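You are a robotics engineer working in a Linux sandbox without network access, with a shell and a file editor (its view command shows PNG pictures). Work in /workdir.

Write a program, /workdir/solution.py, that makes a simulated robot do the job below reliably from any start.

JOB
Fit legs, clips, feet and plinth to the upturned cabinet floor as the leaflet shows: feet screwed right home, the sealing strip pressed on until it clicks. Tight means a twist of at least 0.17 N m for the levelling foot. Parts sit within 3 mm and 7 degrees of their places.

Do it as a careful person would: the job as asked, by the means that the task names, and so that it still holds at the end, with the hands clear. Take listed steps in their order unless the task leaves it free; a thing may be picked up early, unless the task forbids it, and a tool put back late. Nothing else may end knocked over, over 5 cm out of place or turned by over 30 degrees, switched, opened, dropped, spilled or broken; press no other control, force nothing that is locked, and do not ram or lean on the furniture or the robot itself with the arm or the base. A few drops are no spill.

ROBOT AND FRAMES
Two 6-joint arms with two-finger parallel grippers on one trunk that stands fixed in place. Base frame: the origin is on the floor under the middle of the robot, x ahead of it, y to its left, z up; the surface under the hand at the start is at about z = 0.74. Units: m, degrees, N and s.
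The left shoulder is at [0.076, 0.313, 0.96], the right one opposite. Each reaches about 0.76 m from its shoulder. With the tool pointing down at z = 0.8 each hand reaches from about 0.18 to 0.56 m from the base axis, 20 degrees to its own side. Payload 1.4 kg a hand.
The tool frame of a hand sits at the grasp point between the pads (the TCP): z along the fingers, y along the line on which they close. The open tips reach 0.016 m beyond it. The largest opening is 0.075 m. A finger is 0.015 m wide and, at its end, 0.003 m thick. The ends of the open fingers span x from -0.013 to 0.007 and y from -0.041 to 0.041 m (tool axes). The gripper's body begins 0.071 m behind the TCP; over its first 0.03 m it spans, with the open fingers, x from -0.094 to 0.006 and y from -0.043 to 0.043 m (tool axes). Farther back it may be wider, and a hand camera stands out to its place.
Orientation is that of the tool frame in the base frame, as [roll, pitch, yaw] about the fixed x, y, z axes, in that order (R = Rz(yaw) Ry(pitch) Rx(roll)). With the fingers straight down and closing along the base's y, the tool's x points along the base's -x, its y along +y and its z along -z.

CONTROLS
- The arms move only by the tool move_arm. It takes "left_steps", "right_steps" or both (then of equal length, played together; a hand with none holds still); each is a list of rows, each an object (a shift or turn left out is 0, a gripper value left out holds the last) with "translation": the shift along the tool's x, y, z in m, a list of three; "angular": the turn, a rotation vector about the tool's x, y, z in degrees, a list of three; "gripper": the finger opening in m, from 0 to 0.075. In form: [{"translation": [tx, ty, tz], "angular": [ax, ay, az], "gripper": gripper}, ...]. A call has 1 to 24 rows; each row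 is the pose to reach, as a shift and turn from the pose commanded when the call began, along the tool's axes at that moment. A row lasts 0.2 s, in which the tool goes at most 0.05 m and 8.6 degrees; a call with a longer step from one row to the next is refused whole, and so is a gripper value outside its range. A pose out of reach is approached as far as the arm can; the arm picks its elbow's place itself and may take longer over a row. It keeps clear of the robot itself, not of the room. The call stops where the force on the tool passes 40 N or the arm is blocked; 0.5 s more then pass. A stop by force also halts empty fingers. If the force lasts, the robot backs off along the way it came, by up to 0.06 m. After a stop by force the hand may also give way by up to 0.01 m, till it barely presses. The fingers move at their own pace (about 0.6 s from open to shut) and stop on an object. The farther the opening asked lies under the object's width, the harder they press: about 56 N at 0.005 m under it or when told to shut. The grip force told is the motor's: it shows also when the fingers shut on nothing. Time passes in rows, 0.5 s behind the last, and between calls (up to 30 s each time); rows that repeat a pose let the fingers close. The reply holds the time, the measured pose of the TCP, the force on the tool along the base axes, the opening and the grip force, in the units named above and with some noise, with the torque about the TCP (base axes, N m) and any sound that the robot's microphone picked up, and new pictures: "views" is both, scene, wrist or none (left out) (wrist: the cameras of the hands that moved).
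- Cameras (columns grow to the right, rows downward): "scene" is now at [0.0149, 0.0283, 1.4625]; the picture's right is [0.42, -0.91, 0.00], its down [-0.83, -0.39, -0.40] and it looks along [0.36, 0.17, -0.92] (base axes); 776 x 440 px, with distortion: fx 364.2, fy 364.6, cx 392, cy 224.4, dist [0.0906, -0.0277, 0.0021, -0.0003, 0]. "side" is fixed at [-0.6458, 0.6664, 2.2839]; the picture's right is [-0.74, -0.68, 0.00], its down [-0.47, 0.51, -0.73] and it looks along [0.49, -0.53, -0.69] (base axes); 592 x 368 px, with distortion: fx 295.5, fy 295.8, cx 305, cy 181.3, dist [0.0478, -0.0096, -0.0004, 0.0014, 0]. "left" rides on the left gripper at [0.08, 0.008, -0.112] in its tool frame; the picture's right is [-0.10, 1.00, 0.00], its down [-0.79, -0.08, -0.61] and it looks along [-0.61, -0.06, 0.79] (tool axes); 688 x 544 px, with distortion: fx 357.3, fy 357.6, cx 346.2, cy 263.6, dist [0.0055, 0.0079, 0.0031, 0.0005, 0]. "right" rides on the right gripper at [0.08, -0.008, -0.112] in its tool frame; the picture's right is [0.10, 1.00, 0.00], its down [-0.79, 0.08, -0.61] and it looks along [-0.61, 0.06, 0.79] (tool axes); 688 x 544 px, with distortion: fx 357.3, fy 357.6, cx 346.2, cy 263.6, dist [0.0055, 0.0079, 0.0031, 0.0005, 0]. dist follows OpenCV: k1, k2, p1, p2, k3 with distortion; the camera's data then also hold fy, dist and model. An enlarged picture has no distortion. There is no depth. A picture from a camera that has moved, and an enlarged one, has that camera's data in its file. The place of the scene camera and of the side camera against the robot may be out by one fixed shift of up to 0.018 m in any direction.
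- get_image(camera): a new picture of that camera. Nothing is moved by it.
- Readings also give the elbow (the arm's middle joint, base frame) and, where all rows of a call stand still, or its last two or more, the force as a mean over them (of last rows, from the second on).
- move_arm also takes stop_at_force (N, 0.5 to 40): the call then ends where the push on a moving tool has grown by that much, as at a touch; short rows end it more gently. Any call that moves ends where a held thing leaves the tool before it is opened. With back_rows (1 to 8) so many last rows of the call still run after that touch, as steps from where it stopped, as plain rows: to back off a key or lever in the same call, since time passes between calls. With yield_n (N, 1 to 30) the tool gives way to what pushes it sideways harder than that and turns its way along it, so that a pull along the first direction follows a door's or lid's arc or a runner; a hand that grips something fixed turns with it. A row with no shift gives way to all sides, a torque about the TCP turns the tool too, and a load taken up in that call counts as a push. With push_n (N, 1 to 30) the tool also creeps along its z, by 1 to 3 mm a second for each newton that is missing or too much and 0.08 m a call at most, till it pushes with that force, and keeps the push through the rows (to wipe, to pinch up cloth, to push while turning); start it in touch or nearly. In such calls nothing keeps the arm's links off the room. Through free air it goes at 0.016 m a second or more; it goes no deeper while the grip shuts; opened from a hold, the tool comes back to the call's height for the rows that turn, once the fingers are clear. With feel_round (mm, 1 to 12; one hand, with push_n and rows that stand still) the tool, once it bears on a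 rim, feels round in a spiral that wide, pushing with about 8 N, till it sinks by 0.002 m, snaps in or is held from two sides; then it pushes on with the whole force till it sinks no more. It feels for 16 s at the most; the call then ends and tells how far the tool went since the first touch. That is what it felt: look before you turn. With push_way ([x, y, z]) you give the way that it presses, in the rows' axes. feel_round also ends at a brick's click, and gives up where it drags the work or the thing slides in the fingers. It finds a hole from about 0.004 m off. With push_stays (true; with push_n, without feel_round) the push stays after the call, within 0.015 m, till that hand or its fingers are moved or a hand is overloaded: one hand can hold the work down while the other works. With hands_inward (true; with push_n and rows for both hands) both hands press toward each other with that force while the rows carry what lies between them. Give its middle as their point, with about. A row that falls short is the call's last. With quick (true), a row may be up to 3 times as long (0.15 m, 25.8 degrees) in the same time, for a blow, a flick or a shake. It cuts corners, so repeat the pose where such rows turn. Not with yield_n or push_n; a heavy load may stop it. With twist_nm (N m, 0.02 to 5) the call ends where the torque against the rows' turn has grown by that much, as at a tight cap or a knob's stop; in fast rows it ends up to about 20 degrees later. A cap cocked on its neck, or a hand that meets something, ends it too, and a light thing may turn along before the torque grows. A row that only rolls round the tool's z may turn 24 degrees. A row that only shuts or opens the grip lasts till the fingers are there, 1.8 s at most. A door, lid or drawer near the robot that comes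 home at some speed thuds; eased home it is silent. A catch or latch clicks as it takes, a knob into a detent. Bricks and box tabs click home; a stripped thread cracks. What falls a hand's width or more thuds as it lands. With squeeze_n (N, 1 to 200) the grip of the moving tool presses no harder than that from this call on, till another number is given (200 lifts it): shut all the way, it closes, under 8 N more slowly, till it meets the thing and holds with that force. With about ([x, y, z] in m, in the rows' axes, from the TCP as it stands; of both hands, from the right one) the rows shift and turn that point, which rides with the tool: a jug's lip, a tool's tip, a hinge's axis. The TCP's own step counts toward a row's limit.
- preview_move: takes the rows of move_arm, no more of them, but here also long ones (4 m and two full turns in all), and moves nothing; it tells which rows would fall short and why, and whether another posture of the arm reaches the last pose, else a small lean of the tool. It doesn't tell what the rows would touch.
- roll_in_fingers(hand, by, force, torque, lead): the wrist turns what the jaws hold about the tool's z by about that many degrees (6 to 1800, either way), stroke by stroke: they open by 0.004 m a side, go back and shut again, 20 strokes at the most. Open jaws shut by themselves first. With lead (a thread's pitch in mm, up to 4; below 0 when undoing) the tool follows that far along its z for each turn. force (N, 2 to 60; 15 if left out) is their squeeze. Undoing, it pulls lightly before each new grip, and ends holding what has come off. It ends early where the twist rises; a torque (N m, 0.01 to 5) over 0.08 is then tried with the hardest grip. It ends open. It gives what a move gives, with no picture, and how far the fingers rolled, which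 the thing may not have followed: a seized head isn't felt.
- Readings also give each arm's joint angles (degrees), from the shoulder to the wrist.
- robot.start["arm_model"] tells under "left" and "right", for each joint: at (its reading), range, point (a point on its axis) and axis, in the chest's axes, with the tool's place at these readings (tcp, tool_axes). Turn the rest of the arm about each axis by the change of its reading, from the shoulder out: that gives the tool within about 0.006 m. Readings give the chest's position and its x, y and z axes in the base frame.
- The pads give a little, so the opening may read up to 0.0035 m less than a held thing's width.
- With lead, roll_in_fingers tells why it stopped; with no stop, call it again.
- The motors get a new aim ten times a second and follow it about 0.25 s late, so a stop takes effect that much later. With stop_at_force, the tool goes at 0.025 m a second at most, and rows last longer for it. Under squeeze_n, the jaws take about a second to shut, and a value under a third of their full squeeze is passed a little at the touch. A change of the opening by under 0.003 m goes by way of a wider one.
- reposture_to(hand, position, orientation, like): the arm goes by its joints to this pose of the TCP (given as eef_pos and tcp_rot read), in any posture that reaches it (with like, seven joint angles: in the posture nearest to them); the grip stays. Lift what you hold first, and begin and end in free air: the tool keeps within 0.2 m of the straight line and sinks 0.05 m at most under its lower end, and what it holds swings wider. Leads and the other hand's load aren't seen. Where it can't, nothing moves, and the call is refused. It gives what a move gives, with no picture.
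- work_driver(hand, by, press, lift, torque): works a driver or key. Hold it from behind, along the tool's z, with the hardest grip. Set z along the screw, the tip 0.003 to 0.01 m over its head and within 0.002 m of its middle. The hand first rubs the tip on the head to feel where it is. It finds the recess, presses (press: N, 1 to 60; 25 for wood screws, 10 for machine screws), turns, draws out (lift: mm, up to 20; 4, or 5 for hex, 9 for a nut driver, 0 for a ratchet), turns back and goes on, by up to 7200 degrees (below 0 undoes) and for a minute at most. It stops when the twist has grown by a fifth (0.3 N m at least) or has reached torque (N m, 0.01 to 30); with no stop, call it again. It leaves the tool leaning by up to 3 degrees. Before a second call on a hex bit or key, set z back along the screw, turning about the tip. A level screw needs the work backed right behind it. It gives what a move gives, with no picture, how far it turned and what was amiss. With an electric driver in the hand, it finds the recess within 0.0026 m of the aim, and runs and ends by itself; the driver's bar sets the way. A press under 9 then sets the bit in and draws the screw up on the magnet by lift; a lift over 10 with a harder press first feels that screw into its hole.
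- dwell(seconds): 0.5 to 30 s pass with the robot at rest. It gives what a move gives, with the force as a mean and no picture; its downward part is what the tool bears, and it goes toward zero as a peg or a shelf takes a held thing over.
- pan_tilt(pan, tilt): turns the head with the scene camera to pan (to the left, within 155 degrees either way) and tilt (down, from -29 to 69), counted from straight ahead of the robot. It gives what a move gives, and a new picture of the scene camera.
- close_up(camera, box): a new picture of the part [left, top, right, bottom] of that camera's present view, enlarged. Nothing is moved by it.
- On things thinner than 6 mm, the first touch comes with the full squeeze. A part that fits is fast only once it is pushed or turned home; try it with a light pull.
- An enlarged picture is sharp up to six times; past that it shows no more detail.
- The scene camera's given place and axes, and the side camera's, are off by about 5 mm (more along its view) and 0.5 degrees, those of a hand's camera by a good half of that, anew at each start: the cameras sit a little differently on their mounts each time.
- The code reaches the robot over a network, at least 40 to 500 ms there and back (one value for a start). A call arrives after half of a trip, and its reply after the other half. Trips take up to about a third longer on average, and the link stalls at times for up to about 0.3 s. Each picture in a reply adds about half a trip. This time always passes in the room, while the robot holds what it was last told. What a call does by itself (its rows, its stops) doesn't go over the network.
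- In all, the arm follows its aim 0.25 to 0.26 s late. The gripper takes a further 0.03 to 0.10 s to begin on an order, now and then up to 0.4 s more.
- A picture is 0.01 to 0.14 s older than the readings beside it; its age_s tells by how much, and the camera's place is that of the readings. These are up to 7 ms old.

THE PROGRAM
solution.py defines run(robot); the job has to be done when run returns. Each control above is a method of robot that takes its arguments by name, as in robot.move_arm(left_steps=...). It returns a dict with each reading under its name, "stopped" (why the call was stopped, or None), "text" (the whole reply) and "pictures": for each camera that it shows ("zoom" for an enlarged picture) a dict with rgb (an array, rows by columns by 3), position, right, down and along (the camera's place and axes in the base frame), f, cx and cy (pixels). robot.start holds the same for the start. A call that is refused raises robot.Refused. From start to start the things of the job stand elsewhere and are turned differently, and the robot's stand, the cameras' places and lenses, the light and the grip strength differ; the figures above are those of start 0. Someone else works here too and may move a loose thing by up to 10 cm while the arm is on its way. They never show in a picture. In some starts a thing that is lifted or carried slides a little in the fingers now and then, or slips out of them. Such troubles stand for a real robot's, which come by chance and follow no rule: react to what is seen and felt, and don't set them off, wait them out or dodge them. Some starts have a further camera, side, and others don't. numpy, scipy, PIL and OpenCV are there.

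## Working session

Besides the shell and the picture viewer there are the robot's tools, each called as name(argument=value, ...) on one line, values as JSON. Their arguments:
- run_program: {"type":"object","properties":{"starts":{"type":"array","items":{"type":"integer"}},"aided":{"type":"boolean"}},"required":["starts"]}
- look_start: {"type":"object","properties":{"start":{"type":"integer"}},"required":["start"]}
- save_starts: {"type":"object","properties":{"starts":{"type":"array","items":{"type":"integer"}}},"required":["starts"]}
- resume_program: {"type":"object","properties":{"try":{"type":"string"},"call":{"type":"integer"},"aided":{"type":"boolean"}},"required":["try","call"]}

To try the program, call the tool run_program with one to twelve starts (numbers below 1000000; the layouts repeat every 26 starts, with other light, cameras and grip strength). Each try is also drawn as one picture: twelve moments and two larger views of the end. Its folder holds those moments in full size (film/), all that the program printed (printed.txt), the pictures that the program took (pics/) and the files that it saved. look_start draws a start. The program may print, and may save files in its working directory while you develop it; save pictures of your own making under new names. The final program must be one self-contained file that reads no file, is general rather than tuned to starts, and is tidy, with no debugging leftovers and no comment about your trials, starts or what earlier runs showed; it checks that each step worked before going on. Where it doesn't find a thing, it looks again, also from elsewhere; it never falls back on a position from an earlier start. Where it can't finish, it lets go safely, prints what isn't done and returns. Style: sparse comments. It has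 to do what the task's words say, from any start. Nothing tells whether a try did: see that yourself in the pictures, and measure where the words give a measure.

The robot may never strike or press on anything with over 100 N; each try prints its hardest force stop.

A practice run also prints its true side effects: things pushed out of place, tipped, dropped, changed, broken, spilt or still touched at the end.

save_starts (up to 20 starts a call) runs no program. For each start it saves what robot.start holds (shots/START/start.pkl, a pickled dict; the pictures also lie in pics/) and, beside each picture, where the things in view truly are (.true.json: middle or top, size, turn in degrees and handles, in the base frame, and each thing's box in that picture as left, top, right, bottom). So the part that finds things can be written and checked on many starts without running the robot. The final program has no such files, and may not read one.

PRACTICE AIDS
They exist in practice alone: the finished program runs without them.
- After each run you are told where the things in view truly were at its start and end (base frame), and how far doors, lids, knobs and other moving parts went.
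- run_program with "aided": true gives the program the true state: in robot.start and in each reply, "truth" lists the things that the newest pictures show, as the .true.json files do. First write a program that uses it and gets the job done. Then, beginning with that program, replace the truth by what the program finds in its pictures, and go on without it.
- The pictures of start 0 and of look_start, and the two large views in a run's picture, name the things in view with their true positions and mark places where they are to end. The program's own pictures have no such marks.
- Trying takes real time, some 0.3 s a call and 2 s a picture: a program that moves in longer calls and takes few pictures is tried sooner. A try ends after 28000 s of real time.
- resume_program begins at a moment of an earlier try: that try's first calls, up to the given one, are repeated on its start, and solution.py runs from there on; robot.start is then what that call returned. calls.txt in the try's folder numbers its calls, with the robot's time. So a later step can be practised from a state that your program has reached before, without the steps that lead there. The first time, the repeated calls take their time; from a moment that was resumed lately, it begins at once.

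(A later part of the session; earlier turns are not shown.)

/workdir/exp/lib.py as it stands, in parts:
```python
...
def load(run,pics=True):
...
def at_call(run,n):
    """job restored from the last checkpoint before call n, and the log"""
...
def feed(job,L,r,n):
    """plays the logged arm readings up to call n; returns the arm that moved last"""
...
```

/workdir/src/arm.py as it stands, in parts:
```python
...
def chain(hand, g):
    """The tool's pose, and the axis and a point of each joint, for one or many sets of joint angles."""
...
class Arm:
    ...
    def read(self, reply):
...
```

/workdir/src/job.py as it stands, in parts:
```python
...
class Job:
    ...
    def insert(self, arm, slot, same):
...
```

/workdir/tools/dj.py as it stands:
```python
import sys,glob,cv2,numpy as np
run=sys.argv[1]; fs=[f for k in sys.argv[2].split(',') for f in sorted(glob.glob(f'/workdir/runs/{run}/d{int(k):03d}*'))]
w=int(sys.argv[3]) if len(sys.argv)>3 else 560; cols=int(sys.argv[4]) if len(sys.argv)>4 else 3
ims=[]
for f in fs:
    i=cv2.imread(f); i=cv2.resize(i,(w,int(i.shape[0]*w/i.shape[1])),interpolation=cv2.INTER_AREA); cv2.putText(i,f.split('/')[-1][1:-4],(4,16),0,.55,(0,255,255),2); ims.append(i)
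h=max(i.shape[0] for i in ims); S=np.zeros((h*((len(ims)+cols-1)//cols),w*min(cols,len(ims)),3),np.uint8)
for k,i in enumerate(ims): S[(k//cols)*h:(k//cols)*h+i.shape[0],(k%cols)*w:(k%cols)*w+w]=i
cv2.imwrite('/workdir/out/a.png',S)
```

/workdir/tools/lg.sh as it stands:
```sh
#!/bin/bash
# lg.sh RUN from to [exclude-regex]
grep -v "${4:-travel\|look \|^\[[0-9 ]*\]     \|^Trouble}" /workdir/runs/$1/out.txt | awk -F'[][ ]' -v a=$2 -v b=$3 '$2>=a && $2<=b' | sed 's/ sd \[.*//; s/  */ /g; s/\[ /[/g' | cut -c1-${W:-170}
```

```bash
cd /workdir && W=200 tools/lg.sh 019_start12 560 720 'travel\|^\[[0-9 ]*\]     \|^Trouble'
```

```text
[561 1264] stroke 102 total 862 w 47.7 F [-3.1 0.2 0.5] M [-0.05 -0.03 0.05] None ['hardest press of base, trunk or arm so far: 38 N']
[564 1270] look left sup 0.99 70 floor 1.00 63 cam [-0.01 0.03 -0.07 -0.16 0.02 0.17] floor [0.03 -0.4 0.51]
[567 1277] stroke 90 total 952 w 48.7 F [-2.2 0.9 2.2] M [0.09 0.08 0.06] None ['hardest press of base, trunk or arm so far: 38 N']
[570 1283] look left sup 0.99 69 floor 1.00 62 cam [-0.03 0.02 -0.01 -0.02 0.15 0.19] floor [0.03 0.23 -0.15]
[574 1300] stroke 102 total 1054 w 48.4 F [-2.5 1.2 0.2] M [-0.04 -0.03 0.05] None ['hardest press of base, trunk or arm so far: 38 N']
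[577 1306] look left sup 0.99 70 floor 1.00 62 cam [-0. -0.01 -0. 0.01 -0.08 -0.07] floor [0.08 -0.07 0.11]
[580 1318] stroke 42 total 1097 w 48.7 F [-1.9 -0.6 1.8] M [0.16 0.03 0.32] stopped in row 3 (left hand): the torque grew by the amount asked; the commanded pose is now the measured one ['hardest pres
[584 1323] look left sup 0.99 68 floor 1.00 62 cam [-0.02 0.01 -0.02 -0.01 0.04 0.05] floor [-0.07 0.15 -0.01]
[586 1327] stroke 3 total 1099 w 47.4 F [-1.6 1. 1.2] M [0.08 0.17 0.32] stopped in row 5 (left hand): the torque grew by the amount asked; the commanded pose is now the measured one ['hardest press o
[589 1331] look left sup 1.00 40 floor 1.00 40 cam [-0. -0. -0.02 -0.02 -0.1 -0. ] floor [0.24 -1.47 0.77]
[589 1331] refit foot 0.64 9 score 26 [-0.36 -0.31 0. -0.24 -0.21 0.47]
[589 1331] TIGHT truth: d [0. -1. 0.] tilt 0/0
[589 1331] FETCH plinth [0.43 0.49 0.8 ] left cost 27.8 truth: d [-1. 0. 2.] tilt 0/0
[590 1336] look left sup 0.97 30 floor 0.00 0 cam [0. 0.06 0.06 0.17 0.09 -0.11] floor [0. 0. 0.]
[590 1336] look left sup 0.97 30 floor 0.00 0 cam [0. 0.06 0.06 0.17 0.09 -0.11] floor [0. 0. 0.]
[590 1336] look left sup 0.97 30 floor 0.00 0 cam [0. 0.06 0.06 0.17 0.09 -0.11] floor [0. 0. 0.]
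[590 1336] examine plinth q 1.74 ev 0.91 moved [-0.71 -0.1 1.15] 0 deg truth: d [-1. 0. 1.] tilt 0/0
[590 1336] plan left cost 19.1 grasp [30. -8. 86.] tilt in part 30 world 30 gap 114 82
[591 1340] look left sup 0.92 119 floor 0.83 53 cam [0.11 0.14 0.14 0.63 0.32 -0.43] floor [0. 0.42 0.05]
[591 1340] examine plinth q 1.79 ev 0.89 moved [-0.19 0.36 -1.15] 1 deg truth: d [-0. -0. 2.] tilt 0/1
[591 1340] plan left cost 26.1 grasp [-30. -8. 86.] tilt in part 15 world 16 gap 60 14
[592 1342] look left sup 0.93 99 floor 0.84 43 cam [-0.03 -0.08 0.03 -0.46 0.1 0.07] floor [-0.04 -0.08 0.19]
[592 1342] examine plinth q 1.79 ev 0.90 moved [0.02 0.15 -0.13] 0 deg truth: d [0. -0. 2.] tilt 0/1
[592 1342] plan left cost 18.8 grasp [-60. -8. 86.] tilt in part 0 world 1 gap 29 15
[593 1345] look left sup 0.09 86 floor 0.12 34 cam [0.05 0.11 0.09 0.26 -0.29 0.22] floor [0. 0.1 0.01]
[593 1345] look left sup 0.14 86 floor 0.18 34 cam [0.05 0.1 0.08 0.26 -0.26 0.17] floor [-0. 0.07 0. ]
[593 1345] look left sup 0.15 85 floor 0.24 33 cam [0.05 0.14 0.09 0.24 -0.24 0.31] floor [0. 0.16 0.02]
[593 1345] examine plinth q 0.00 ev 0.83 moved [2.61 5.21 -7.1 ] 3 deg truth: d [-2. -6. 9.] tilt 0/3
[593 1345] TROUBLE the plinth is not where it was <- advance:1991 fetch:2022 examine:1773
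[601 1351] overview ['0.99 296', '0.54 121', '0.73 123'] [0.48 0.1 0.74] -90.1569855992852
[601 1351] there leg [0.4 -0.01 0.81] -0.61 88
[601 1351] there leg [0.4 0.2 0.81] 0.19 255
[601 1351] REPORT cpu 116 extent [0.22 -0.52 1.04 0.72] missing {}
[601 1351] FETCH plinth [0.43 0.49 0.8 ] left cost 15.7 truth: d [2. -0. 1.] tilt 0/0
[602 1356] look left sup 1.00 29 floor 0.00 0 cam [0.03 -0.05 -0.04 0.03 0.15 -0.27] floor [0. 0. 0.]
[602 1356] look left sup 1.00 29 floor 0.00 0 cam [0.03 -0.05 -0.05 0.02 0.15 -0.27] floor [0. 0. 0.]
[602 1356] look left sup 1.00 29 floor 0.00 0 cam [0.03 -0.05 -0.04 0.02 0.15 -0.27] floor [0. 0. 0.]
[602 1356] examine plinth q 1.73 ev 0.87 moved [-1.17 0.94 0.07] 1 deg truth: d [4. -1. 1.] tilt 0/1
[602 1356] plan left cost 15.4 grasp [-45. -8. 86.] tilt in part 0 world 1 gap 141 90
[603 1360] look left sup 0.91 97 floor 0.80 46 cam [-0.01 -0.04 -0.07 -0.04 0. 0.11] floor [0. -1.55 -1. ]
[603 1360] examine plinth q 1.68 ev 0.90 moved [0.15 0.32 -0.51] 1 deg truth: d [2. -0. 2.] tilt 0/1
[603 1360] plan left cost 12.2 grasp [-45. -8. 86.] tilt in part 0 world 1 gap 2 1
[606 1365] at [-0. -0.38 0.01 -0.51 0.59 -2.05] [0.6 -0.3 0.7]
[607 1366] shut 15.8 of 16.0 52.8 [-0.3 0.1 2.2]
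[608 1368] look left sup 0.93 101 floor 0.86 44 cam [-0.17 0.09 0. 0.25 0.21 0.31] floor [-0.03 0.03 -0.64]
[609 1368] close up 0.99 296 [-0.14 -0.11 0.08 -0.29 -1.3 0.03]
[609 1368] refit plinth 0.79 98 score 40 [0.38 -1.05 0.19 1.22 0.36 -0.95]
[609 1368] DELIVER plinth left [('insert', 7.3)]
[610 1373] look left sup 0.97 142 floor 0.98 96 cam [-0.09 0.08 -0.06 -0.42 0.26 0.64] floor [0.08 0.74 -0.22]
[611 1373] close up 0.86 143 [-0.07 -0.08 0.04 -0.17 0.75 -0.52]
[611 1373] refit plinth 0.95 105 score 57 [0.34 -1.2 0.05 1.94 0.21 0.36]
[611 1373] refit plinth 0.74 103 score 38 [-4.45 -1.02 0.12 1.04 -8.12 0.12]
[611 1373] refit plinth 0.85 114 score 51 [0.04 -0.2 0.17 -0.41 -0.07 -1.27]
[611 1373] refit plinth 0.17 199 score -122 [5.73 -3.53 -0.11 3.56 12.85 -4.94]
[611 1373] refit plinth 0.08 189 score -135 [-6.1 -5.21 1.32 -2.01 1.66 3.42]
[613 1376] look left sup 0.98 136 floor 1.00 84 cam [-0.06 -0.07 0.11 0.2 -0.76 -0.31] floor [-0.03 -0.17 0.27]
[614 1376] close up 0.93 161 [-0.13 -0.07 0.04 0.02 -1.06 1.31]
[614 1376] refit plinth 0.93 103 score 54 [0.58 -1.65 -0.31 2.06 0.66 1.33]
[619 1382] entry [-1.34 1.76 -1.31 -2.6 -6.74 28.99] F [-1.3 0.5 -2.9]
[620 1383] stage 20 [0. 0. 0.] [-1.46 0.6 -1.07 2.81 -7.22 22.02] F [-1.1 2.4 15.7] M [0.07 -0.06 -0.02] ['hardest press of base, trunk or arm so far: 38 N']
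[621 1386] stage -4 [0. 0. 0.] [-0.8 1.95 -2.06 -3.37 -5.82 -3.76] F [0.2 4.4 21.1] M [0.15 -0.04 -0.33] ['hardest press of base, trunk or arm so far: 38 N']
[624 1390] look left sup 0.98 143 floor 0.98 96 cam [0.1 -0.05 -0.02 -0.33 -0.3 -0.21] floor [-0.03 -0.08 -0.23]
[625 1390] close up 0.98 150 [-0.1 -0.08 0.12 -0.05 -0.38 1.47]
[625 1390] refit plinth 0.89 137 score 67 [1.1 -0.32 -1.96 -2.27 -3.11 -0.95]
[625 1390] TROUBLE the plinth is not in its place <- advance:1987 deliver:2102 insert:2198
[633 1396] overview ['0.97 207', '0.80 121', '0.74 123'] [0.48 0.1 0.74] -90.02163191341336
[633 1396] there leg [0.4 -0.01 0.81] -0.07 65
[633 1396] there leg [0.4 0.2 0.81] 0.21 196
[633 1396] there clip [0.39 0.2 0.79] 0.28 263
[633 1396] REPORT cpu 121 extent [0.22 -0.52 1.04 0.72] missing {}
[633 1396] FETCH plinth [0.36 0.1 0.81] left cost 4.9 truth: d [2. -1. 1.] tilt 0/1
[634 1403] look left sup 0.87 226 floor 0.80 153 cam [0. -0.08 -0.04 0. 0.46 0.06] floor [-0.05 -0.1 -2.44]
[634 1403] examine plinth q 1.22 ev 0.30 moved [-1.24 -0.91 -0.37] 1 deg truth: d [0. 0. 1.] tilt 0/0
[635 1406] look left sup 0.96 207 floor 0.97 133 cam [-0.06 -0.03 -0.04 -0.19 0.71 0.43] floor [-0.01 0.23 -0.91]
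[635 1406] examine plinth q 1.55 ev 0.80 moved [-0.09 -0.17 -0.19] 0 deg truth: d [-1. 0. 2.] tilt 0/0
[635 1406] plan left cost 4.9 grasp [-15. -8. 86.] tilt in part 15 world 15 gap 108 117
[636 1411] look left sup 1.00 148 floor 1.00 90 cam [-0.08 -0.04 0.02 -0.23 0.1 0.28] floor [0.03 -0.23 0.37]
[636 1411] examine plinth q 1.55 ev 0.89 moved [-0.06 0.01 0.27] 0 deg truth: d [-0. 0. 1.] tilt 0/0
[636 1411] plan left cost 1.9 grasp [-15. -8. 86.] tilt in part 15 world 15 gap 2 0
[639 1416] at [-0.12 -0. 0.03 0.36 0.28 -0.39] [-0.7 0.1 0.8]
[640 1417] shut 15.8 of 16.0 52.5 [-0.2 -0.1 3.3]
[641 1420] look left sup 0.99 150 floor 1.00 103 cam [0.11 0.18 -0.13 -0.25 -0.31 -0.33] floor [-0.04 0.18 0.05]
[642 1420] close up 0.93 176 [-0.12 -0.04 0.05 0.21 0.26 0.03]
[642 1420] refit plinth 0.93 100 score 50 [-0.07 0.11 0.07 -0.09 0.56 0.44]
[642 1420] DELIVER plinth left [('insert', 2.3)]
[643 1423] look left sup 0.99 144 floor 1.00 110 cam [-0.07 0.02 -0. 0.23 -0.03 0.18] floor [-0.01 -0.04 -0.05]
[644 1423] close up 0.85 110 [-0.1 -0.03 0.1 0.17 0.72 0.85]
[644 1423] refit plinth 0.98 103 score 57 [-0.14 0.15 -0.13 -0.07 -0.04 -0.91]
[644 1423] refit plinth 0.98 103 score 57 [-0.14 0.15 -0.13 -0.06 -0.04 -0.92]
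[644 1423] refit plinth 0.83 119 score 46 [0.1 0.02 0.18 -0.09 -0.46 1.43]
[644 1423] refit plinth 0.06 174 score -136 [0.12 -0.99 2.5 4.41 -0.04 0.66]
[644 1423] refit plinth 0.04 193 score -145 [-0.3 -2.64 0.38 -0.04 1.84 -2.41]
[646 1426] look left sup 1.00 129 floor 1.00 92 cam [0.02 -0.2 -0.01 -0.28 0.03 0.4 ] floor [-0. -0.06 0.12]
[647 1426] close up 0.93 133 [-0.12 -0.03 0.04 0.28 0.24 1.05]
[647 1426] refit plinth 0.97 109 score 58 [0.19 0.01 -0.11 0.39 0.72 0.41]
[649 1428] entry [-0.16 0.19 -0.22 -0.45 -0.14 32.41] F [-1.8 0.5 -3. ]
[650 1430] stage 20 [0. 0. 0.] [0.14 0.01 -0.24 -0.51 -0.6 20.26] F [-0.7 0.1 -1.7] M [0.05 -0.02 0. ] ['hardest press of base, trunk or arm so far: 38 N']
[651 1433] stage -4 [0. 0. 0.] [-0.11 -0.04 -0.31 0.02 -0.66 -1.49] F [-0.5 1.4 6.1] M [-0.05 0. -0.01] ['hardest press of base, trunk or arm so far: 38 N']
[654 1437] look left sup 1.00 134 floor 1.00 96 cam [-0.01 0.14 -0.02 0.01 -0.08 -0.1 ] floor [-0.02 0.02 -0.01]
[655 1437] close up 0.92 139 [-0.13 -0.03 0.05 0.31 0.13 0.94]
[655 1437] refit plinth 0.94 161 score 88 [0.35 -0.25 -0.23 -0.13 -0.38 -0.44]
[655 1437] FITTED plinth truth: d [-2. 1. 0.] tilt 0/0
[655 1437] FETCH sealing strip [0.42 -0.29 0.76] right cost 9.7 truth: d [-2. 0. -2.] tilt 0/2
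[658 1447] look right sup 0.89 199 floor 0.77 93 cam [0.09 0.1 0.19 0.54 -0.16 -1.16] floor [-0. 0.05 0.01]
[658 1447] examine sealing strip q 1.81 ev 0.93 moved [-0.67 -0.29 -1.46] 2 deg truth: d [-2. 0. -0.] tilt 0/0
[658 1447] plan right cost 10.2 grasp [-75. 0. 18.] tilt in part 0 world 0 gap 130 69
[659 1451] look right sup 0.86 76 floor 0.71 34 cam [0.09 0.17 -0.13 0.5 -0.53 -0.35] floor [0. 0.08 0.06]
[659 1451] examine sealing strip q 1.85 ev 1.00 moved [0.47 -0.25 0.25] 2 deg truth: d [-2. 1. -1.] tilt 0/2
[659 1451] plan right cost 13.6 grasp [-0. 0. 18.] tilt in part 0 world 2 gap 73 2
[660 1453] look right sup 0.94 78 floor 0.83 30 cam [0.02 -0.03 0.05 -0.43 0.31 -0.13] floor [0. 0.01 0.02]
[660 1453] examine sealing strip q 1.88 ev 1.00 moved [0.03 0.24 -0.17] 1 deg truth: d [-2. 0. -0.] tilt 0/0
[660 1453] plan right cost 7.5 grasp [-27.33 0. 17.69] tilt in part 15 world 15 gap 28 15
[661 1455] look right sup 0.92 96 floor 0.83 42 cam [0.12 0.14 -0.04 0.48 -0.25 -0.41] floor [0. 0.06 0.07]
[661 1455] examine sealing strip q 1.99 ev 1.00 moved [0.18 -0.03 -0.06] 0 deg truth: d [-2. 0. -0.] tilt 0/0
[661 1455] plan right cost 9.7 grasp [-2.33 0. 17.69] tilt in part 15 world 15 gap 25 0
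[664 1460] at [-0.22 0.59 0.64 1.89 0.4 0.23] [-1.3 0.6 4.4]
[665 1461] shut 22.3 of 22.6 52.6 [-1.9 -0.6 2.8]
[666 1463] look right sup 0.90 83 floor 0.82 40 cam [0.09 0.05 -0.07 0.21 -0.41 -0.08] floor [-0. 0.04 0.02]
[667 1463] close up 0.98 213 [-0.16 -0.06 0.04 0.55 -0.35 0.22]
[667 1463] refit sealing strip 0.96 84 score 50 [-0.71 -0.4 0.64 1.36 -0.47 -0.16]
[667 1463] DELIVER sealing strip right [('insert', 7.8)]
[668 1467] look right sup 0.91 142 floor 0.93 87 cam [-0.13 0.07 -0.17 0.7 0.18 0.14] floor [-0.06 0.07 0.18]
[669 1467] close up 1.00 66 [-0.04 0.01 0.06 -0.04 0.83 0.06]
[669 1467] refit sealing strip 0.96 69 score 38 [-0.87 0.22 0.7 0.69 -0.82 1.73]
[671 1470] look right sup 0.95 131 floor 0.93 87 cam [0.07 0.12 0.01 0.35 -0.27 0.26] floor [-0.03 -0.03 0.14]
[672 1470] close up 0.97 73 [-0.03 -0. 0.08 -0.02 0.84 -0.02]
[672 1470] refit sealing strip 0.97 69 score 39 [-0.93 0.18 0.67 0.8 -0.81 1.59]
[677 1475] entry [-0.05 -0.12 0.29 -0.42 0.64 16.56] F [2. 1.8 -0.8]
[678 1477] stage 3.5 [0. 0. 0.] [-0.44 -0.51 0.4 0.9 -0.99 4.21] F [-0.1 -1.3 -0.3] M [-0.01 -0.01 -0.02] ['hardest press of base, trunk or arm so far: 38 N']
[681 1482] look right sup 0.89 168 floor 0.90 100 cam [-0.1 -0.14 -0.18 0.21 0.21 -0.16] floor [-0.01 0.04 0. ]
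[682 1482] close up 0.97 72 [-0.04 0. 0.09 -0.07 0.75 0.06]
[682 1482] refit sealing strip 0.97 90 score 63 [-2. 0.3 0.03 -1.03 0.35 3.73]
[682 1482] FITTED sealing strip truth: d [-1. -1. 3.] tilt 0/0
[685 1493] look left sup 0.98 133 floor 1.00 74 cam [-0.18 0.05 0.17 0.34 -0.01 -0.19] floor [0.03 -0.12 -0.01]
[691 1501] press 0 10 [-0.22 0.26 -0.12 -1.32 -2.5 -1.08] F [-2. 0. 10.3] ['heard: snap', 'hardest press of base, trunk or arm so far: 38 N']
[692 1502] press 0 20 [0.18 0.33 -0.24 -1.02 -2.92 -0.8 ] F [-0.5 -1. 16.6] ['hardest press of base, trunk or arm so far: 38 N']
[693 1504] press 0 28 [0.48 0.41 -0.25 -1.01 -4.89 1.06] F [-0.7 -1.2 22.1] ['hardest press of base, trunk or arm so far: 38 N']
[694 1506] press 0 34 [0.9 0.64 -0.26 -0.88 -5.39 1.78] F [-0.6 -0.1 25.2] ['hardest press of base, trunk or arm so far: 38 N']
[698 1514] look left sup 0.97 189 floor 0.98 127 cam [0.02 0.03 0.13 -1.34 -0.22 -0.24] floor [0.06 -0.15 -0.15]
[703 1521] press -90 10 [-0.39 0.04 0.55 1.74 1.09 -0.83] F [0.7 0.5 16. ] ['hardest press of base, trunk or arm so far: 38 N']
[704 1522] press -90 20 [-0.25 0.43 0.56 3.18 2.05 0.4 ] F [3. 0.4 22.3] ['hardest press of base, trunk or arm so far: 38 N']
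[705 1524] press -90 28 [-0.65 0.56 0.55 3.48 2.46 1.44] F [1.7 1.9 25. ] ['hardest press of base, trunk or arm so far: 38 N']
[706 1526] press -90 34 [-0.73 0.76 0.64 4.02 2.66 2.69] F [2.4 2.1 27.1] ['hardest press of base, trunk or arm so far: 38 N']
[711 1538] look right sup 0.89 132 floor 0.96 71 cam [-0.11 0.19 -0.08 0.26 0.76 0.36] floor [-0.01 0.03 0.2 ]
[718 1546] press 90 10 [0.43 -0.41 -0.37 -0.75 -0.9 -1.71] F [-0.8 1.4 11.5] ['hardest press of base, trunk or arm so far: 38 N']
[719 1548] press 90 20 [0.23 -0.5 -0.47 -1.5 -0.58 -1.02] F [-0.6 0.1 15.8] ['hardest press of base, trunk or arm so far: 38 N']
[720 1550] press 90 28 [0.13 -0.4 -0.37 -1.47 -0.36 -0.32] F [-1.2 0.2 21.4] ['hardest press of base, trunk or arm so far: 38 N']
```

```bash
cd /workdir && W=200 tools/lg.sh 019_start12 720 1000 'travel\|look \|^\[[0-9 ]*\]     \|^Trouble' | head -60; cat runs/019_start12/printed.txt | tail -20; ls runs/019_start12 | grep -v '^d[0-9]\|^cp' ; ls runs/019_start12/d*c59[23]*; ls runs/019_start12/pics | sed -n '1,3p'; grep -n "^59[1-4]" runs/019_start12/calls.txt | cut -c1-200
```

```text
[720 1550] press 90 28 [0.13 -0.4 -0.37 -1.47 -0.36 -0.32] F [-1.2 0.2 21.4] ['hardest press of base, trunk or arm so far: 38 N']
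[721 1551] press 90 34 [-0.85 -0.51 -0.26 0.28 1.6 2.34] F [-1.2 0.4 25.2] ['hardest press of base, trunk or arm so far: 38 N']
[730 1560] overview ['0.92 201', '0.76 121', '0.82 123'] [0.48 0.1 0.74] -90.09999959829486
[730 1560] there leg [0.4 -0.01 0.81] -0.42 57
[730 1560] there leg [0.4 0.2 0.81] 0.27 146
[730 1560] there foot [0.56 0.2 0.86] 0.28 404
[730 1560] there foot [0.4 0.2 0.86] -0.24 1938
[730 1560] there clip [0.39 0.2 0.79] -1.00 141
[730 1560] there clip [0.39 -0.01 0.79] -0.01 111
[736 1582] REPORT cpu 138 extent [0.22 -0.52 1.04 0.72] missing {}
[736 1582] FETCH foot [0.48 0.27 0.77] left cost 9.3 truth: d [1. -0. -1.] tilt 103/87
[737 1590] examine foot q 1.51 ev 0.93 moved [-0.43 0.23 -1.04] 14 deg truth: d [1. -0. -0.] tilt 103/100
[738 1594] examine foot q 1.58 ev 0.92 moved [0.23 0.1 -1.49] 4 deg truth: d [1. -0. 1.] tilt 103/103
[738 1594] plan left cost 15.5 grasp [-6.69 -1.79 30. ] tilt in part 60 world 43 gap 39 64
[739 1598] examine foot q 1.47 ev 0.65 moved [-0.03 -0.14 0.07] 2 deg truth: d [1. -0. 1.] tilt 103/104
[739 1598] plan left cost 45.3 grasp [-2.51 -1.45 23.22] tilt in part 105 world 9 gap 16 179
[741 1606] examine foot q 1.41 ev 0.92 moved [-0.12 0.45 -0.5 ] 3 deg truth: d [1. -1. 2.] tilt 103/102
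[741 1606] plan left cost 15.3 grasp [-6.93 0. 30. ] tilt in part 60 world 42 gap 15 179
[743 1614] examine foot q 1.35 ev 0.70 moved [0.06 -0.18 0.31] 2 deg truth: d [1. -1. 1.] tilt 103/103
[743 1614] plan left cost 14.0 grasp [-6.69 -1.79 30. ] tilt in part 60 world 44 gap 12 13
[746 1619] at [0.13 -0.05 0.42 -0.95 -0.32 -1.08] [-0.7 -0.3 0.3]
[747 1621] shut 48.4 of 49.0 53.2 [-3.1 -0.9 0.9]
[748 1623] refit foot 0.70 44 score 26 [-0.02 -0.42 -0.07 0.9 -0.12 -0.3 ]
[748 1623] refit foot 0.71 45 score 26 [-0.06 -0.37 -0.08 0.84 -0.16 -0.19]
[748 1623] refit foot 0.26 68 score -26 [-0.53 0.78 0.13 2.95 -0.34 -3.79]
[748 1623] DELIVER foot left [('insert', 5.8)]
[750 1629] refit foot 0.81 42 score 29 [-0.55 0.89 -0.01 0.29 -0.12 0.15]
[752 1632] refit foot 0.82 40 score 29 [-0.46 0.88 0.01 0.22 -0.02 -0.1 ]
[757 1637] entry [1.55 0.92 -0.84 0.25 0.37 7.88] F [0.8 2.5 -0.7]
[758 1639] stage -3 [0. 0. 0.] [0.67 -0.26 -0.11 2.13 0.49 6.78] F [-1.8 0.6 3.4] M [0.19 -0.03 -0.01] ['hardest press of base, trunk or arm so far: 38 N']
[764 1646] stage -3 [0. 3. 0.] [-1.01 -2.38 1.23 3.37 2.32 6.5 ] F [0.4 2.2 5.5] M [0.15 -0.07 0.02] ['hardest press of base, trunk or arm so far: 38 N']
[770 1654] stage -3 [0. -3. 0.] [-0.4 -1.31 0.7 1.24 -5.83 6.6 ] F [-0.1 2.8 6.8] M [0.21 0.02 -0.05] ['hardest press of base, trunk or arm so far: 38 N']
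[772 1657] stage -3 [3. 0. 0.] [-0.78 -1.44 1.05 5.83 0.37 6.31] F [-0.9 0.8 5.8] M [0.08 -0.07 0.04] ['hardest press of base, trunk or arm so far: 38 N']
[778 1665] stage -3 [-3. 0. 0.] [-0.19 -1.13 0.18 0.59 -0.57 6.07] F [-0.7 0.3 6.2] M [0.16 -0.01 -0.01] ['hardest press of base, trunk or arm so far: 38 N']
[782 1670] stage -3 [0. 1.2 0. ] [-0.8 -1.53 1.06 3.42 1.06 6.48] F [0.3 0.7 5.2] M [0.1 -0.06 -0.02] ['hardest press of base, trunk or arm so far: 38 N']
[786 1676] stage -3 [0. -1.2 0. ] [-0.76 -1.43 1.37 2.37 0.53 6.13] F [-0.3 -0.2 3.6] M [0.1 -0.11 0.01] ['hardest press of base, trunk or arm so far: 38 N']
[786 1676] TROUBLE the foot does not go in <- advance:1987 deliver:2102 insert:2191
[796 1681] overview ['0.85 198', '0.68 34', '0.79 124'] [0.48 0.1 0.74] -90.05558600038978
[796 1681] there leg [0.4 -0.01 0.81] -0.32 51
[796 1681] there leg [0.4 0.2 0.81] 0.24 680
[796 1681] there foot [0.56 0.2 0.86] 0.25 410
[796 1681] there clip [0.39 0.2 0.79] -0.77 141
[796 1681] REPORT cpu 146 extent [0.22 -0.52 1.04 0.72] missing {}
[796 1681] DELIVER foot left [('insert', 11.7)]
[797 1684] refit foot 0.78 36 score 17 [-0.72 3.47 0.02 -0.58 0.02 -1.35]
[799 1687] refit foot 0.82 39 score 32 [-1.72 5.94 -0.03 -1.74 -0.62 -0.22]
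[804 1693] entry [1.06 0.51 -0.55 -0.72 0.42 9.57] F [0.1 0.9 -1.5]
[805 1694] stage -3 [0. 0. 0.] [0.34 -0.71 0.33 2.17 0.31 6.93] F [-1.6 0.8 3.5] M [0.09 0. -0.04] ['hardest press of base, trunk or arm so far: 38 N']
[811 1702] stage -3 [0. 3. 0.] [-0.24 -1.31 1.06 0.9 3.99 6.94] F [0.7 0.4 3.8] M [0.13 0.02 -0.03] ['hardest press of base, trunk or arm so far: 38 N']
[815 1707] stage -3 [0. -3. 0.] [-1.17 -2.25 1.78 2.43 -2.86 6.27] F [-0.3 2.1 6.4] M [0.1 -0.03 -0.01] ['hardest press of base, trunk or arm so far: 38 N']
[821 1715] stage -3 [3. 0. 0.] [-1.55 -1.43 1.21 6.18 0.09 6.29] F [-0.8 0.2 4.8] M [0.11 0. -0.04] ['hardest press of base, trunk or arm so far: 38 N']
[827 1722] stage -3 [-3. 0. 0.] [0.21 -0.67 -0.01 -0.74 0.25 6.52] F [-1.3 0.8 5.3] M [0.08 0.01 0. ] ['hardest press of base, trunk or arm so far: 38 N']
[833 1730] stage -3 [0. 1.2 0. ] [-1.97 -1.79 1.32 3.32 3.11 6.63] F [-1.4 0.7 5.5] M [0.1 0.01 -0.01] ['hardest press of base, trunk or arm so far: 38 N']
[836 1734] stage -3 [0. -1.2 0. ] [-1.43 -1.45 1.2 2.41 1.53 6.76] F [-2.2 0.5 4.8] M [0.07 -0.02 -0.03] ['hardest press of base, trunk or arm so far: 38 N']
[836 1734] TROUBLE the foot does not go in <- advance:1987 deliver:2102 insert:2191
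[841 1740] DELIVER foot left [('set_down', inf)]
[843 1742] DELIVER foot left [('set_down', inf)]
[845 1744] DELIVER foot left [('set_down', inf)]
[845 1744] END cpu 147 mem 313
[190 427] TROUBLE the right arm stopped: stopped in row 7 (right hand): the held thing lef
[593 1345] TROUBLE the plinth is not where it was 
[625 1390] TROUBLE the plinth is not in its place 
[786 1676] TROUBLE the foot does not go in 
[836 1734] TROUBLE the foot does not go in 
Not done: foot
[845 1744] END cpu 147 mem 313

calls.txt
film
film.png
log.pkl
out.txt
pics
printed.txt
solution.py
runs/019_start12/d106_c592_examine.jpg
runs/019_start12/d107_c593_examine.jpg
000_left.json
000_left.png
000_right.json
591:591 1340.0 s move_arm
592:592 1342.3 s move_arm
593:593 1344.6 s move_arm
594:594 1346.7 s move_arm
```

```bash
cd /workdir && ls runs/019_start12/film; cat exp/lib.py | head -70; grep -n "TIGHT\|FITTED\|SCREW" runs/019_start12/out.txt | cut -c1-120
```

```text
00_0s.png
01_65s.png
02_116s.png
03_186s.png
04_288s.png
05_435s.png
06_714s.png
07_888s.png
08_1095s.png
09_1351s.png
10_1548s.png
11_1744s.png
import os,sys
os.environ['OMP_NUM_THREADS']=os.environ['OPENBLAS_NUM_THREADS']='1'
for f in ['src/geo.py','src/shape.py','src/vision.py','src/parts.py','src/arm.py','src/plan.py','src/find.py','src/world.py','src/job.py','exp/dev.py','exp/harness.py']:
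    if os.path.exists('/workdir/'+f): exec(compile(open('/workdir/'+f).read(),'/workdir/'+f,'exec'))
import pickle,time,glob,json
def load(run,pics=True):
    f=open(f'/workdir/runs/{run}/log.pkl','rb'); L=[]
    while True:
        try: e=pickle.load(f)
        except (EOFError,pickle.UnpicklingError): break
        L+=e if isinstance(e,list) else [e]
    if pics:
        for e in L: unpack(e)
    return L
def unpack(e):
    for p in e['pictures'].values():
        if 'jpg' in p and 'rgb' not in p: p['rgb']=cv2.imdecode(p['jpg'],1)[...,::-1].copy()
    return e
def tile(ims,cols,name='a',w=None):
    if w: ims=[cv2.resize(i,(w,int(i.shape[0]*w/i.shape[1])),interpolation=cv2.INTER_AREA) for i in ims]
    h=max(i.shape[0] for i in ims); w=max(i.shape[1] for i in ims)
    S=np.zeros((h*((len(ims)+cols-1)//cols),w*cols,3),np.uint8)
    for k,i in enumerate(ims): S[(k//cols)*h:(k//cols)*h+i.shape[0],(k%cols)*w:(k%cols)*w+i.shape[1]]=i
    cv2.imwrite('/workdir/out/'+name+'.png',S[...,::-1])
def at_call(run,n):
    """job restored from the last checkpoint before call n, and the log"""
    L=load(run,False); cps=[p for p in sorted(glob.glob(f'/workdir/runs/{run}/cp*.pkl')) if int(p[-8:-4])<=n]
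    class R: pass
    r=R(); r.n=int(cps[-1][-8:-4]); r.last=L[r.n]; r.truth=[]; r.floor=None; r.Refused=KeyError
    job=restore(r,cps[-1]); DEV.robot=r; DEV.shots=False; DEV.world=job.world
    for h,a in job.world.arms.items():
        if not hasattr(a,'lens'): a.lens=View(unpack(L[0])['pictures'][h],a.camera)
    return job,L,r
def feed(job,L,r,n):
    """plays the logged arm readings up to call n; returns the arm that moved last"""
    arm=None
    while r.n<n:
        r.n+=1; e=L[r.n]
        if 't' in e: r.last=e
        if e.get('truth') and e['pictures']: r.truth=e['truth']; r.floor=next((t for t in e['truth'] if t['name']=='cabinet floor'),r.floor)
        for h,a in job.world.arms.items():
            if h+'_steps' in e['kw']:
                st=e['kw'][h+'_steps'][-1]; a.sent=inverse(h,twisted(chain(h,a.sent)[0],np.r_[np.radians(st['angular']),st['translation']]))[0]; a.goal=a.sent
                a.read(unpack(e) if r.n==n else {**e,'pictures':{}}); arm=a
    return arm
57:[39 104] FITTED leg truth: d [ 1. -0.  0.] tilt 0/0
82:[62 146] FITTED leg truth: d [-0. -1. -0.] tilt 0/0
139:[107 233] FITTED leg truth: d [-1.  0.  0.] tilt 0/0
202:[145 325] FITTED leg truth: d [-1. -1. -0.] tilt 0/0
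238:[167 372] FITTED clip truth: d [ 1. -0.  1.] tilt 0/0
335:[240 522] FITTED clip truth: d [-0.  1.  1.] tilt 180/0
369:[257 555] FITTED foot truth: d [ 1. -0.  0.] tilt 0/0
370:[257 555] SCREW left 234 tilt 0
389:[312 701] TIGHT truth: d [-0. -0.  0.] tilt 0/0
415:[331 734] FITTED foot truth: d [ 1. -0.  0.] tilt 0/0
416:[331 734] SCREW left 168 tilt 20
437:[395 899] TIGHT truth: d [1. 0. 0.] tilt 0/0
470:[415 938] FITTED foot truth: d [-0.  1.  0.] tilt 0/0
471:[415 938] SCREW right 234 tilt 0
490:[473 1086] TIGHT truth: d [ 0. -0.  0.] tilt 0/0
514:[491 1119] FITTED foot truth: d [-1.  0.  0.] tilt 0/0
515:[491 1119] SCREW left 108 tilt 40
547:[589 1331] TIGHT truth: d [ 0. -1.  0.] tilt 0/0
656:[655 1437] FITTED plinth truth: d [-2.  1.  0.] tilt 0/0
693:[682 1482] FITTED sealing strip truth: d [-1. -1.  3.] tilt 0/0
```

View /workdir/runs/019_start12/film.png

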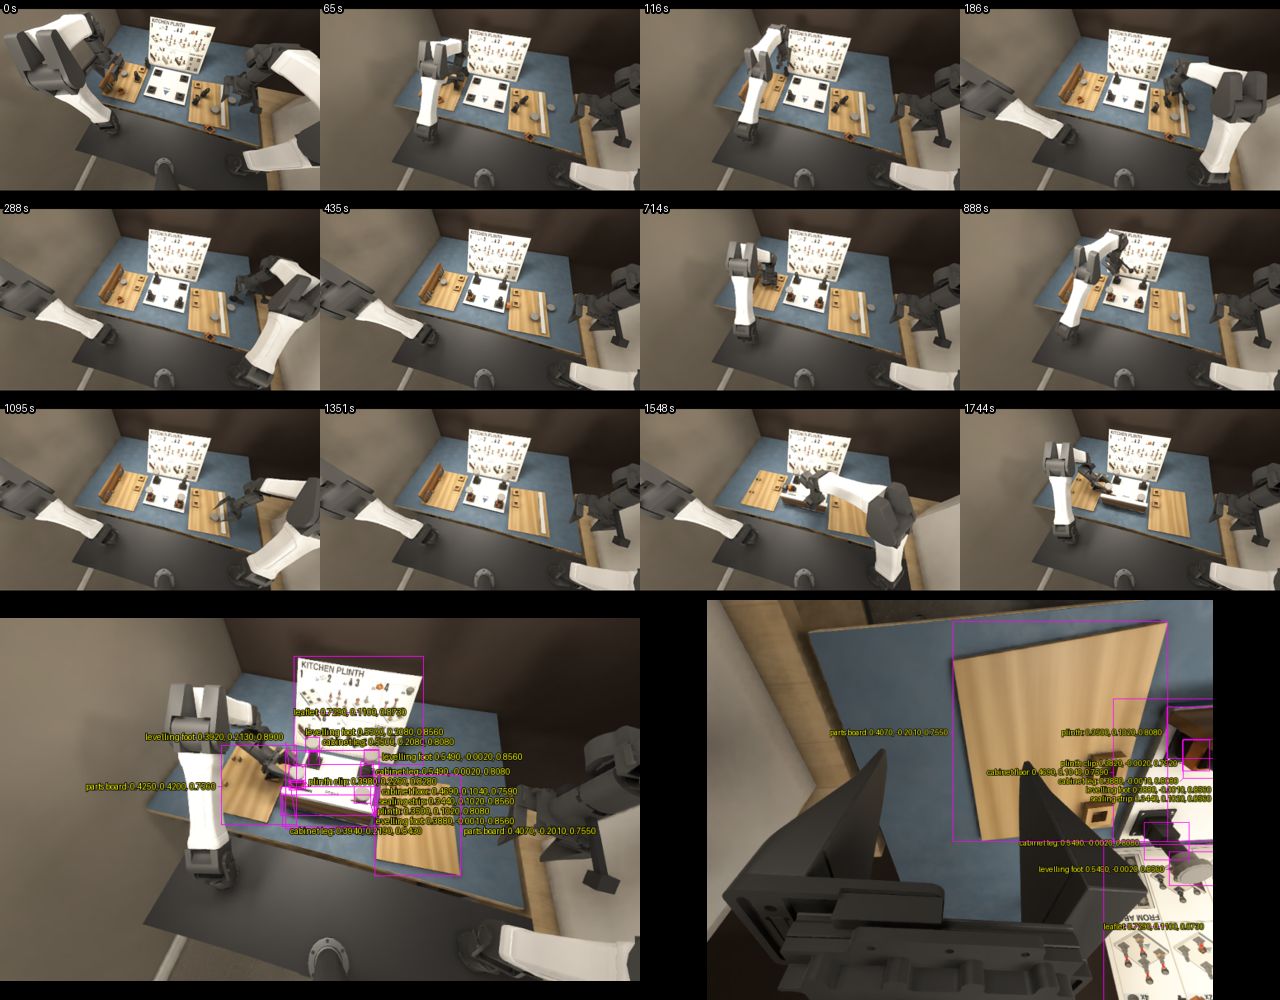

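```bash
cd /workdir && cat > tools/track.py <<'E'
import sys; sys.path.insert(0,'/workdir/exp')
exec(open('/workdir/exp/lib.py').read())
run=sys.argv[1]; a,b=int(sys.argv[2]),int(sys.argv[3]); thr=float(sys.argv[4]) if len(sys.argv)>4 else 2.5
L=load(run,False); last={}
for n,e in enumerate(L):
    if not e.get('truth') or not e['pictures'] or n>b: continue
    for t in e['truth']:
        k=t.get('id',t['name']); c=np.array(t['centre'])
        olds=last.setdefault(t['name'],[])
        j=min(range(len(olds)),key=lambda j:np.linalg.norm(olds[j][0]-c),default=None)
        if j is None or np.linalg.norm(olds[j][0]-c)>thr/1e3 or (t['name']=='cabinet floor' and abs(olds[j][1]-t['turn'])>0.7):
            if n>=a: print(n,'%.0f'%e.get('t',0),t['name'],c.round(3),'tilt',t.get('tilt'),'turn',t.get('turn'))
            if t['name']=='cabinet floor' and j is not None: olds[j]=(c,t.get('turn'))
            else: olds.append((c,t.get('turn')))
E
python3 - <<'E'
exec(open('/workdir/exp/lib.py').read())
L=load('019_start12',False); print(L[590]['truth'][0]); print(L[590].keys())
E
```

```text
{'name': 'cabinet floor', 'centre': [0.469, 0.104, 0.759], 'size': [0.3, 0.27, 0.038], 'yaw': -90.0, 'tilt': 0, 'foot_top_z': [0.74, 0.778]}
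dict_keys(['stopped', 'text', 't', 'left_eef_pos', 'left_tcp_rot', 'left_ft_force', 'left_mean force', 'left_moment', 'left_width', 'left_grasp_force', 'left_joint angles', 'left_elbow', 'right_eef_pos', 'right_tcp_rot', 'right_ft_force', 'right_mean force', 'right_moment', 'right_width', 'right_grasp_force', 'right_joint angles', 'right_elbow', "left joints allow a turn about the tool's z of", 'chest position', 'chest axes', 'head pan, tilt', 'hardest press of base, trunk or arm so far', 'truth', 'pictures', 'call', 'kw'])
```

```bash
cd /workdir && sed -i "s/'turn'/'yaw'/g" tools/track.py && python3 tools/track.py 019_start12 585 740; W=160 tools/lg.sh 019_start12 682 736 'look \|^\[[0-9 ]*\]     \|^Trouble\|press\|there' 
```

```text
608 1368 plinth [0.43 0.5  0.85] tilt 2 yaw 180.0
610 1373 plinth [0.33 0.11 0.85] tilt 1 yaw -90.0
613 1376 plinth [0.35 0.11 0.84] tilt 2 yaw -91.0
624 1390 plinth [0.35 0.11 0.81] tilt 0 yaw -92.0
641 1420 plinth clip [0.46 0.23 0.79] tilt 98 yaw -9.0
641 1420 cabinet leg [0.46 0.23 0.78] tilt 103 yaw -9.0
641 1420 plinth [0.35 0.11 0.91] tilt 1 yaw -93.0
641 1420 levelling foot [0.47 0.28 0.77] tilt 103 yaw -9.0
643 1423 plinth [0.33 0.11 0.85] tilt 1 yaw -90.0
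646 1426 plinth [0.35 0.11 0.84] tilt 1 yaw -90.0
654 1437 plinth [0.35 0.1  0.81] tilt 0 yaw -90.0
666 1463 sealing strip [ 0.41 -0.29  0.8 ] tilt 0 yaw 4.0
668 1467 sealing strip [0.35 0.11 0.89] tilt 1 yaw 89.0
671 1470 sealing strip [0.35 0.1  0.87] tilt 1 yaw 89.0
681 1482 sealing strip [0.35 0.1  0.86] tilt 0 yaw 90.0
[682 1482] close up 0.97 72 [-0.04 0. 0.09 -0.07 0.75 0.06]
[682 1482] refit sealing strip 0.97 90 score 63 [-2. 0.3 0.03 -1.03 0.35 3.73]
[682 1482] FITTED sealing strip truth: d [-1. -1. 3.] tilt 0/0
[682 1482] travel right [0.27 -0.34 1. ] 1 cut 0.0
[683 1486] travel left [0.35 0.1 0.91] 1 cut 0.0
[696 1508] travel left [0.35 0.19 0.91] 1 cut 0.0
[708 1528] travel left [0.12 0.58 1. ] 1 cut 0.0
[709 1532] travel right [0.35 0.01 0.91] 1 cut 0.0
[723 1554] travel right [0.27 -0.34 1. ] 1 cut 0.0
[730 1560] overview ['0.92 201', '0.76 121', '0.82 123'] [0.48 0.1 0.74] -90.09999959829486
[730 1560] travel right [0.45 -0.3 0.92] 1 cut 0.0
[731 1566] travel right [0.47 -0.09 0.97] 1 cut 0.0
[732 1569] travel right [0.27 -0.34 1. ] 1 cut 0.0
[733 1573] travel left [0.32 0.49 0.93] 1 cut 0.0
[734 1576] travel left [0.47 0.34 0.92] 1 cut 0.0
[735 1579] travel left [0.12 0.58 1. ] 1 cut 0.0
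[736 1582] REPORT cpu 138 extent [0.22 -0.52 1.04 0.72] missing {}
[736 1582] FETCH foot [0.48 0.27 0.77] left cost 9.3 truth: d [1. -0. -1.] tilt 103/87
[736 1582] travel left [0.48 0.31 0.84] 1 cut 0.0
```

```bash
cd /workdir && cat > tools/jt.py <<'E'
import sys
exec(open('/workdir/exp/lib.py').read())
run=sys.argv[1]; a,b=int(sys.argv[2]),int(sys.argv[3])
job,L,r=at_call(run,a)
np.set_printoptions(precision=1,suppress=True,linewidth=200)
feed(job,L,r,a-1) if a-1>r.n else 0
for n in range(max(a,r.n+1),b+1):
    arm=feed(job,L,r,n); e=L[n]
    if arm is None: print(n,e['call']); continue
    T,S=chain(arm.hand,arm.g)[0],chain(arm.hand,arm.sent)[0]
    print(n,arm.hand[0],len(e['kw'][arm.hand+'_steps']),'g',np.degrees(arm.g),'lag',np.degrees(arm.sent-arm.g).round(1),'p',T[:3,3]*1e3,'d',(S-T)[:3,3]*1e3,'F',arm.force,'w %.1f'%(arm.width*1e3),(e['stopped'] or '')[:60])
E
python3 tools/jt.py 019_start12 610 622; python3 tools/jt.py 019_start12 591 594; cat runs/019_start12/pics/*59[23]*left.json | head -c 900; ls runs/019_start12/pics | tail -3
```

```text
610 l 17 g [ -23.9    5.2  119.    55.    -3.  -116.9] lag [ 0.1  0.1 -0.5 -0.6  0.9 -0.2] p [325.  149.3 893.2] d [ 4.3 -4.3  2.5] F [-0.4  0.5 -3.2] w 15.8 
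611 close_up
612 l 1 g [ -24.3    5.7  120.    53.5   -3.8 -117.4] lag [ 0.1  0.1 -0.1 -1.   0.7 -0.3] p [325.4 149.6 886.5] d [ 3.9 -3.2  0.8] F [ 0.   0.1 -1.7] w 15.8 
613 l 5 g [ -22.5   10.9  115.5   53.1   -4.  -114.8] lag [ 0.3 -0.  -0.3 -0.3  0.9  0.2] p [347.9 150.3 879.8] d [ 2.7 -1.9  2.1] F [-1.5  0.  -3.8] w 15.8 
614 close_up
615 l 2 g [ -22.3   11.3  115.6   53.2   -3.9 -115.2] lag [-0.   0.  -0.4 -0.5  0.5 -1.2] p [347.3 151.8 877.5] d [ 4.2 -3.   1.9] F [-1.  -0.3 -2.5] w 15.8 
616 l 2 g [ -22.9   11.8  114.4   54.    -4.  -115.3] lag [ 0.1  0.  -0.3 -1.2  0.6 -1.1] p [348.9 147.9 879.8] d [ 6.9 -3.8  2.1] F [-1.4  0.5 -2.7] w 15.8 
617 l 2 g [ -23.1   12.3  114.2   54.1   -4.2 -115.3] lag [ 0.2  0.  -0.1 -1.3  0.8 -1.1] p [348.5 146.9 878. ] d [ 6.2 -3.6  1.1] F [-1.7  0.3 -3.6] w 15.8 
618 l 2 g [ -23.1   12.4  114.2   54.    -4.1 -115.4] lag [ 0.2  0.1 -0.2 -1.3  0.7 -1. ] p [348.2 146.8 877.3] d [ 6.3 -3.4  1. ] F [-2.1  0.9 -2.7] w 15.8 
619 l 2 g [ -23.2   12.4  114.2   54.    -4.1 -115.4] lag [ 0.2  0.1 -0.1 -1.3  0.7 -1. ] p [348.3 146.7 877.3] d [ 6.2 -3.2  1. ] F [-1.3  0.5 -2.9] w 15.8 
620 l 6 g [ -23.2   13.1  115.6   51.7   -3.  -115.7] lag [ 0.1  0.6  0.6 -2.9 -0.4 -0.8] p [347.5 143.2 869.2] d [ 8.5 -1.7 -4.8] F [-1.1  2.4 15.7] w 15.8 
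621 l 9 g [ -23.3   15.4  118.7   46.1   -4.5 -114.8] lag [ 0.1  0.8  0.4 -2.8  1.1 -1.7] p [348.4 147.1 844.5] d [ 7.2 -5.6 -4.4] F [ 0.2  4.4 21.1] w 15.8 
622 l 2 g [ -23.2   15.2  118.6   46.5   -4.7 -114.5] lag [-0.2  0.3 -0.   0.2 -0.2  0.3] p [348.1 147.8 845.6] d [-1.4  0.2 -1.6] F [-0.8  2.9  6.2] w 15.8 
591 l 13 g [ 35.6  13.5 112.   26.6  14.3  29. ] lag [-0.1 -0.3  0.3 -0.9  0.3  0.4] p [392.4 513.1 893.3] d [2.1 0.3 1.1] F [ 1.   0.9 -0.3] w 74.4 
592 l 4 g [27.8 34.5 79.2 49.7  4.9 23.5] lag [ 0.   0.3 -0.   0.5 -0.3 -0.4] p [454.7 511.8 891.6] d [-2.4 -0.3 -2. ] F [-2.4 -0.2 -0.5] w 74.4 
593 l 4 g [24.  61.7 31.6 81.7 -2.2 20.6] lag [-0.1  0.8 -1.3  2.8 -0.4 -0.7] p [489.6 515.4 888.6] d [-7.7 -3.8 -0.1] F [-2.5 -1.3 -0.8] w 74.4 
594 l 2 g [24.  61.8 31.3 81.7 -2.2 20.6] lag [-0.1  0.8 -0.9  2.8 -0.5 -0.6] p [490.8 515.7 889.6] d [-8.9 -4.1 -1.1] F [-1.6 -1.2 -0.3] w 74.4 
859_left.png
861_left.json
861_left.pngcat: 'runs/019_start12/pics/*59[23]*left.json': No such file or directory
```

```bash
cd /workdir && python3 - <<'E'
exec(open('/workdir/exp/lib.py').read())
L=load('019_start12',False)
for n in (592,593,594):
    print(n,[l for l in L[n]['text'].split('\n') if not l.startswith(('right','chest','head','truth'))and len(l) < 200], {k:v.get('age_s') for k,v in L[n]['pictures'].items()})
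E
python3 tools/dj.py 019_start12 106,107
```

```text
592 ['t: 1342.3', 'left_eef_pos: [0.4547, 0.5118, 0.8916]', 'left_tcp_rot: [177.7, 17.1, -176.8]', 'left_ft_force: [-2.4, -0.2, -0.5]', 'left_mean force: [-0.56, -0.52, 0.18]', 'left_moment: [0.01, -0.06, 0.01]', 'left_width: 0.0744', 'left_grasp_force: 0.1', 'left_joint angles: [-27.8, 34.4, 0.0, 79.3, 49.7, 85.1, -23.5]', 'left_elbow: [0.2102, 0.379, 1.1782]', "left joints allow a turn about the tool's z of: [90.0, -140.0]", 'hardest press of base, trunk or arm so far: 38 N'] {'left': 0.016}
593 ['t: 1344.6', 'left_eef_pos: [0.4896, 0.5154, 0.8886]', 'left_tcp_rot: [176.2, 3.8, -176.6]', 'left_ft_force: [-2.5, -1.3, -0.8]', 'left_mean force: [-0.27, -0.4, -0.11]', 'left_moment: [0.02, -0.09, -0.01]', 'left_width: 0.0744', 'left_grasp_force: 0.1', 'left_joint angles: [-24.0, 61.8, 0.0, 31.4, 81.9, 92.2, -20.6]', 'left_elbow: [0.2911, 0.403, 1.0851]', "left joints allow a turn about the tool's z of: [100.0, -140.0]", 'hardest press of base, trunk or arm so far: 38 N'] {'left': 0.042}
594 ['t: 1346.7', 'left_eef_pos: [0.4908, 0.5157, 0.8896]', 'left_tcp_rot: [176.1, 4.1, -176.6]', 'left_ft_force: [-1.6, -1.2, -0.3]', 'left_mean force: [-2.47, -1.22, -0.39]', 'left_moment: [0.04, -0.07, -0.02]', 'left_width: 0.0744', 'left_grasp_force: 0.1', 'left_joint angles: [-24.0, 61.8, 0.0, 31.1, 81.9, 92.2, -20.6]', 'left_elbow: [0.2911, 0.403, 1.0851]', "left joints allow a turn about the tool's z of: [100.0, -140.0]", 'hardest press of base, trunk or arm so far: 38 N'] {}
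```

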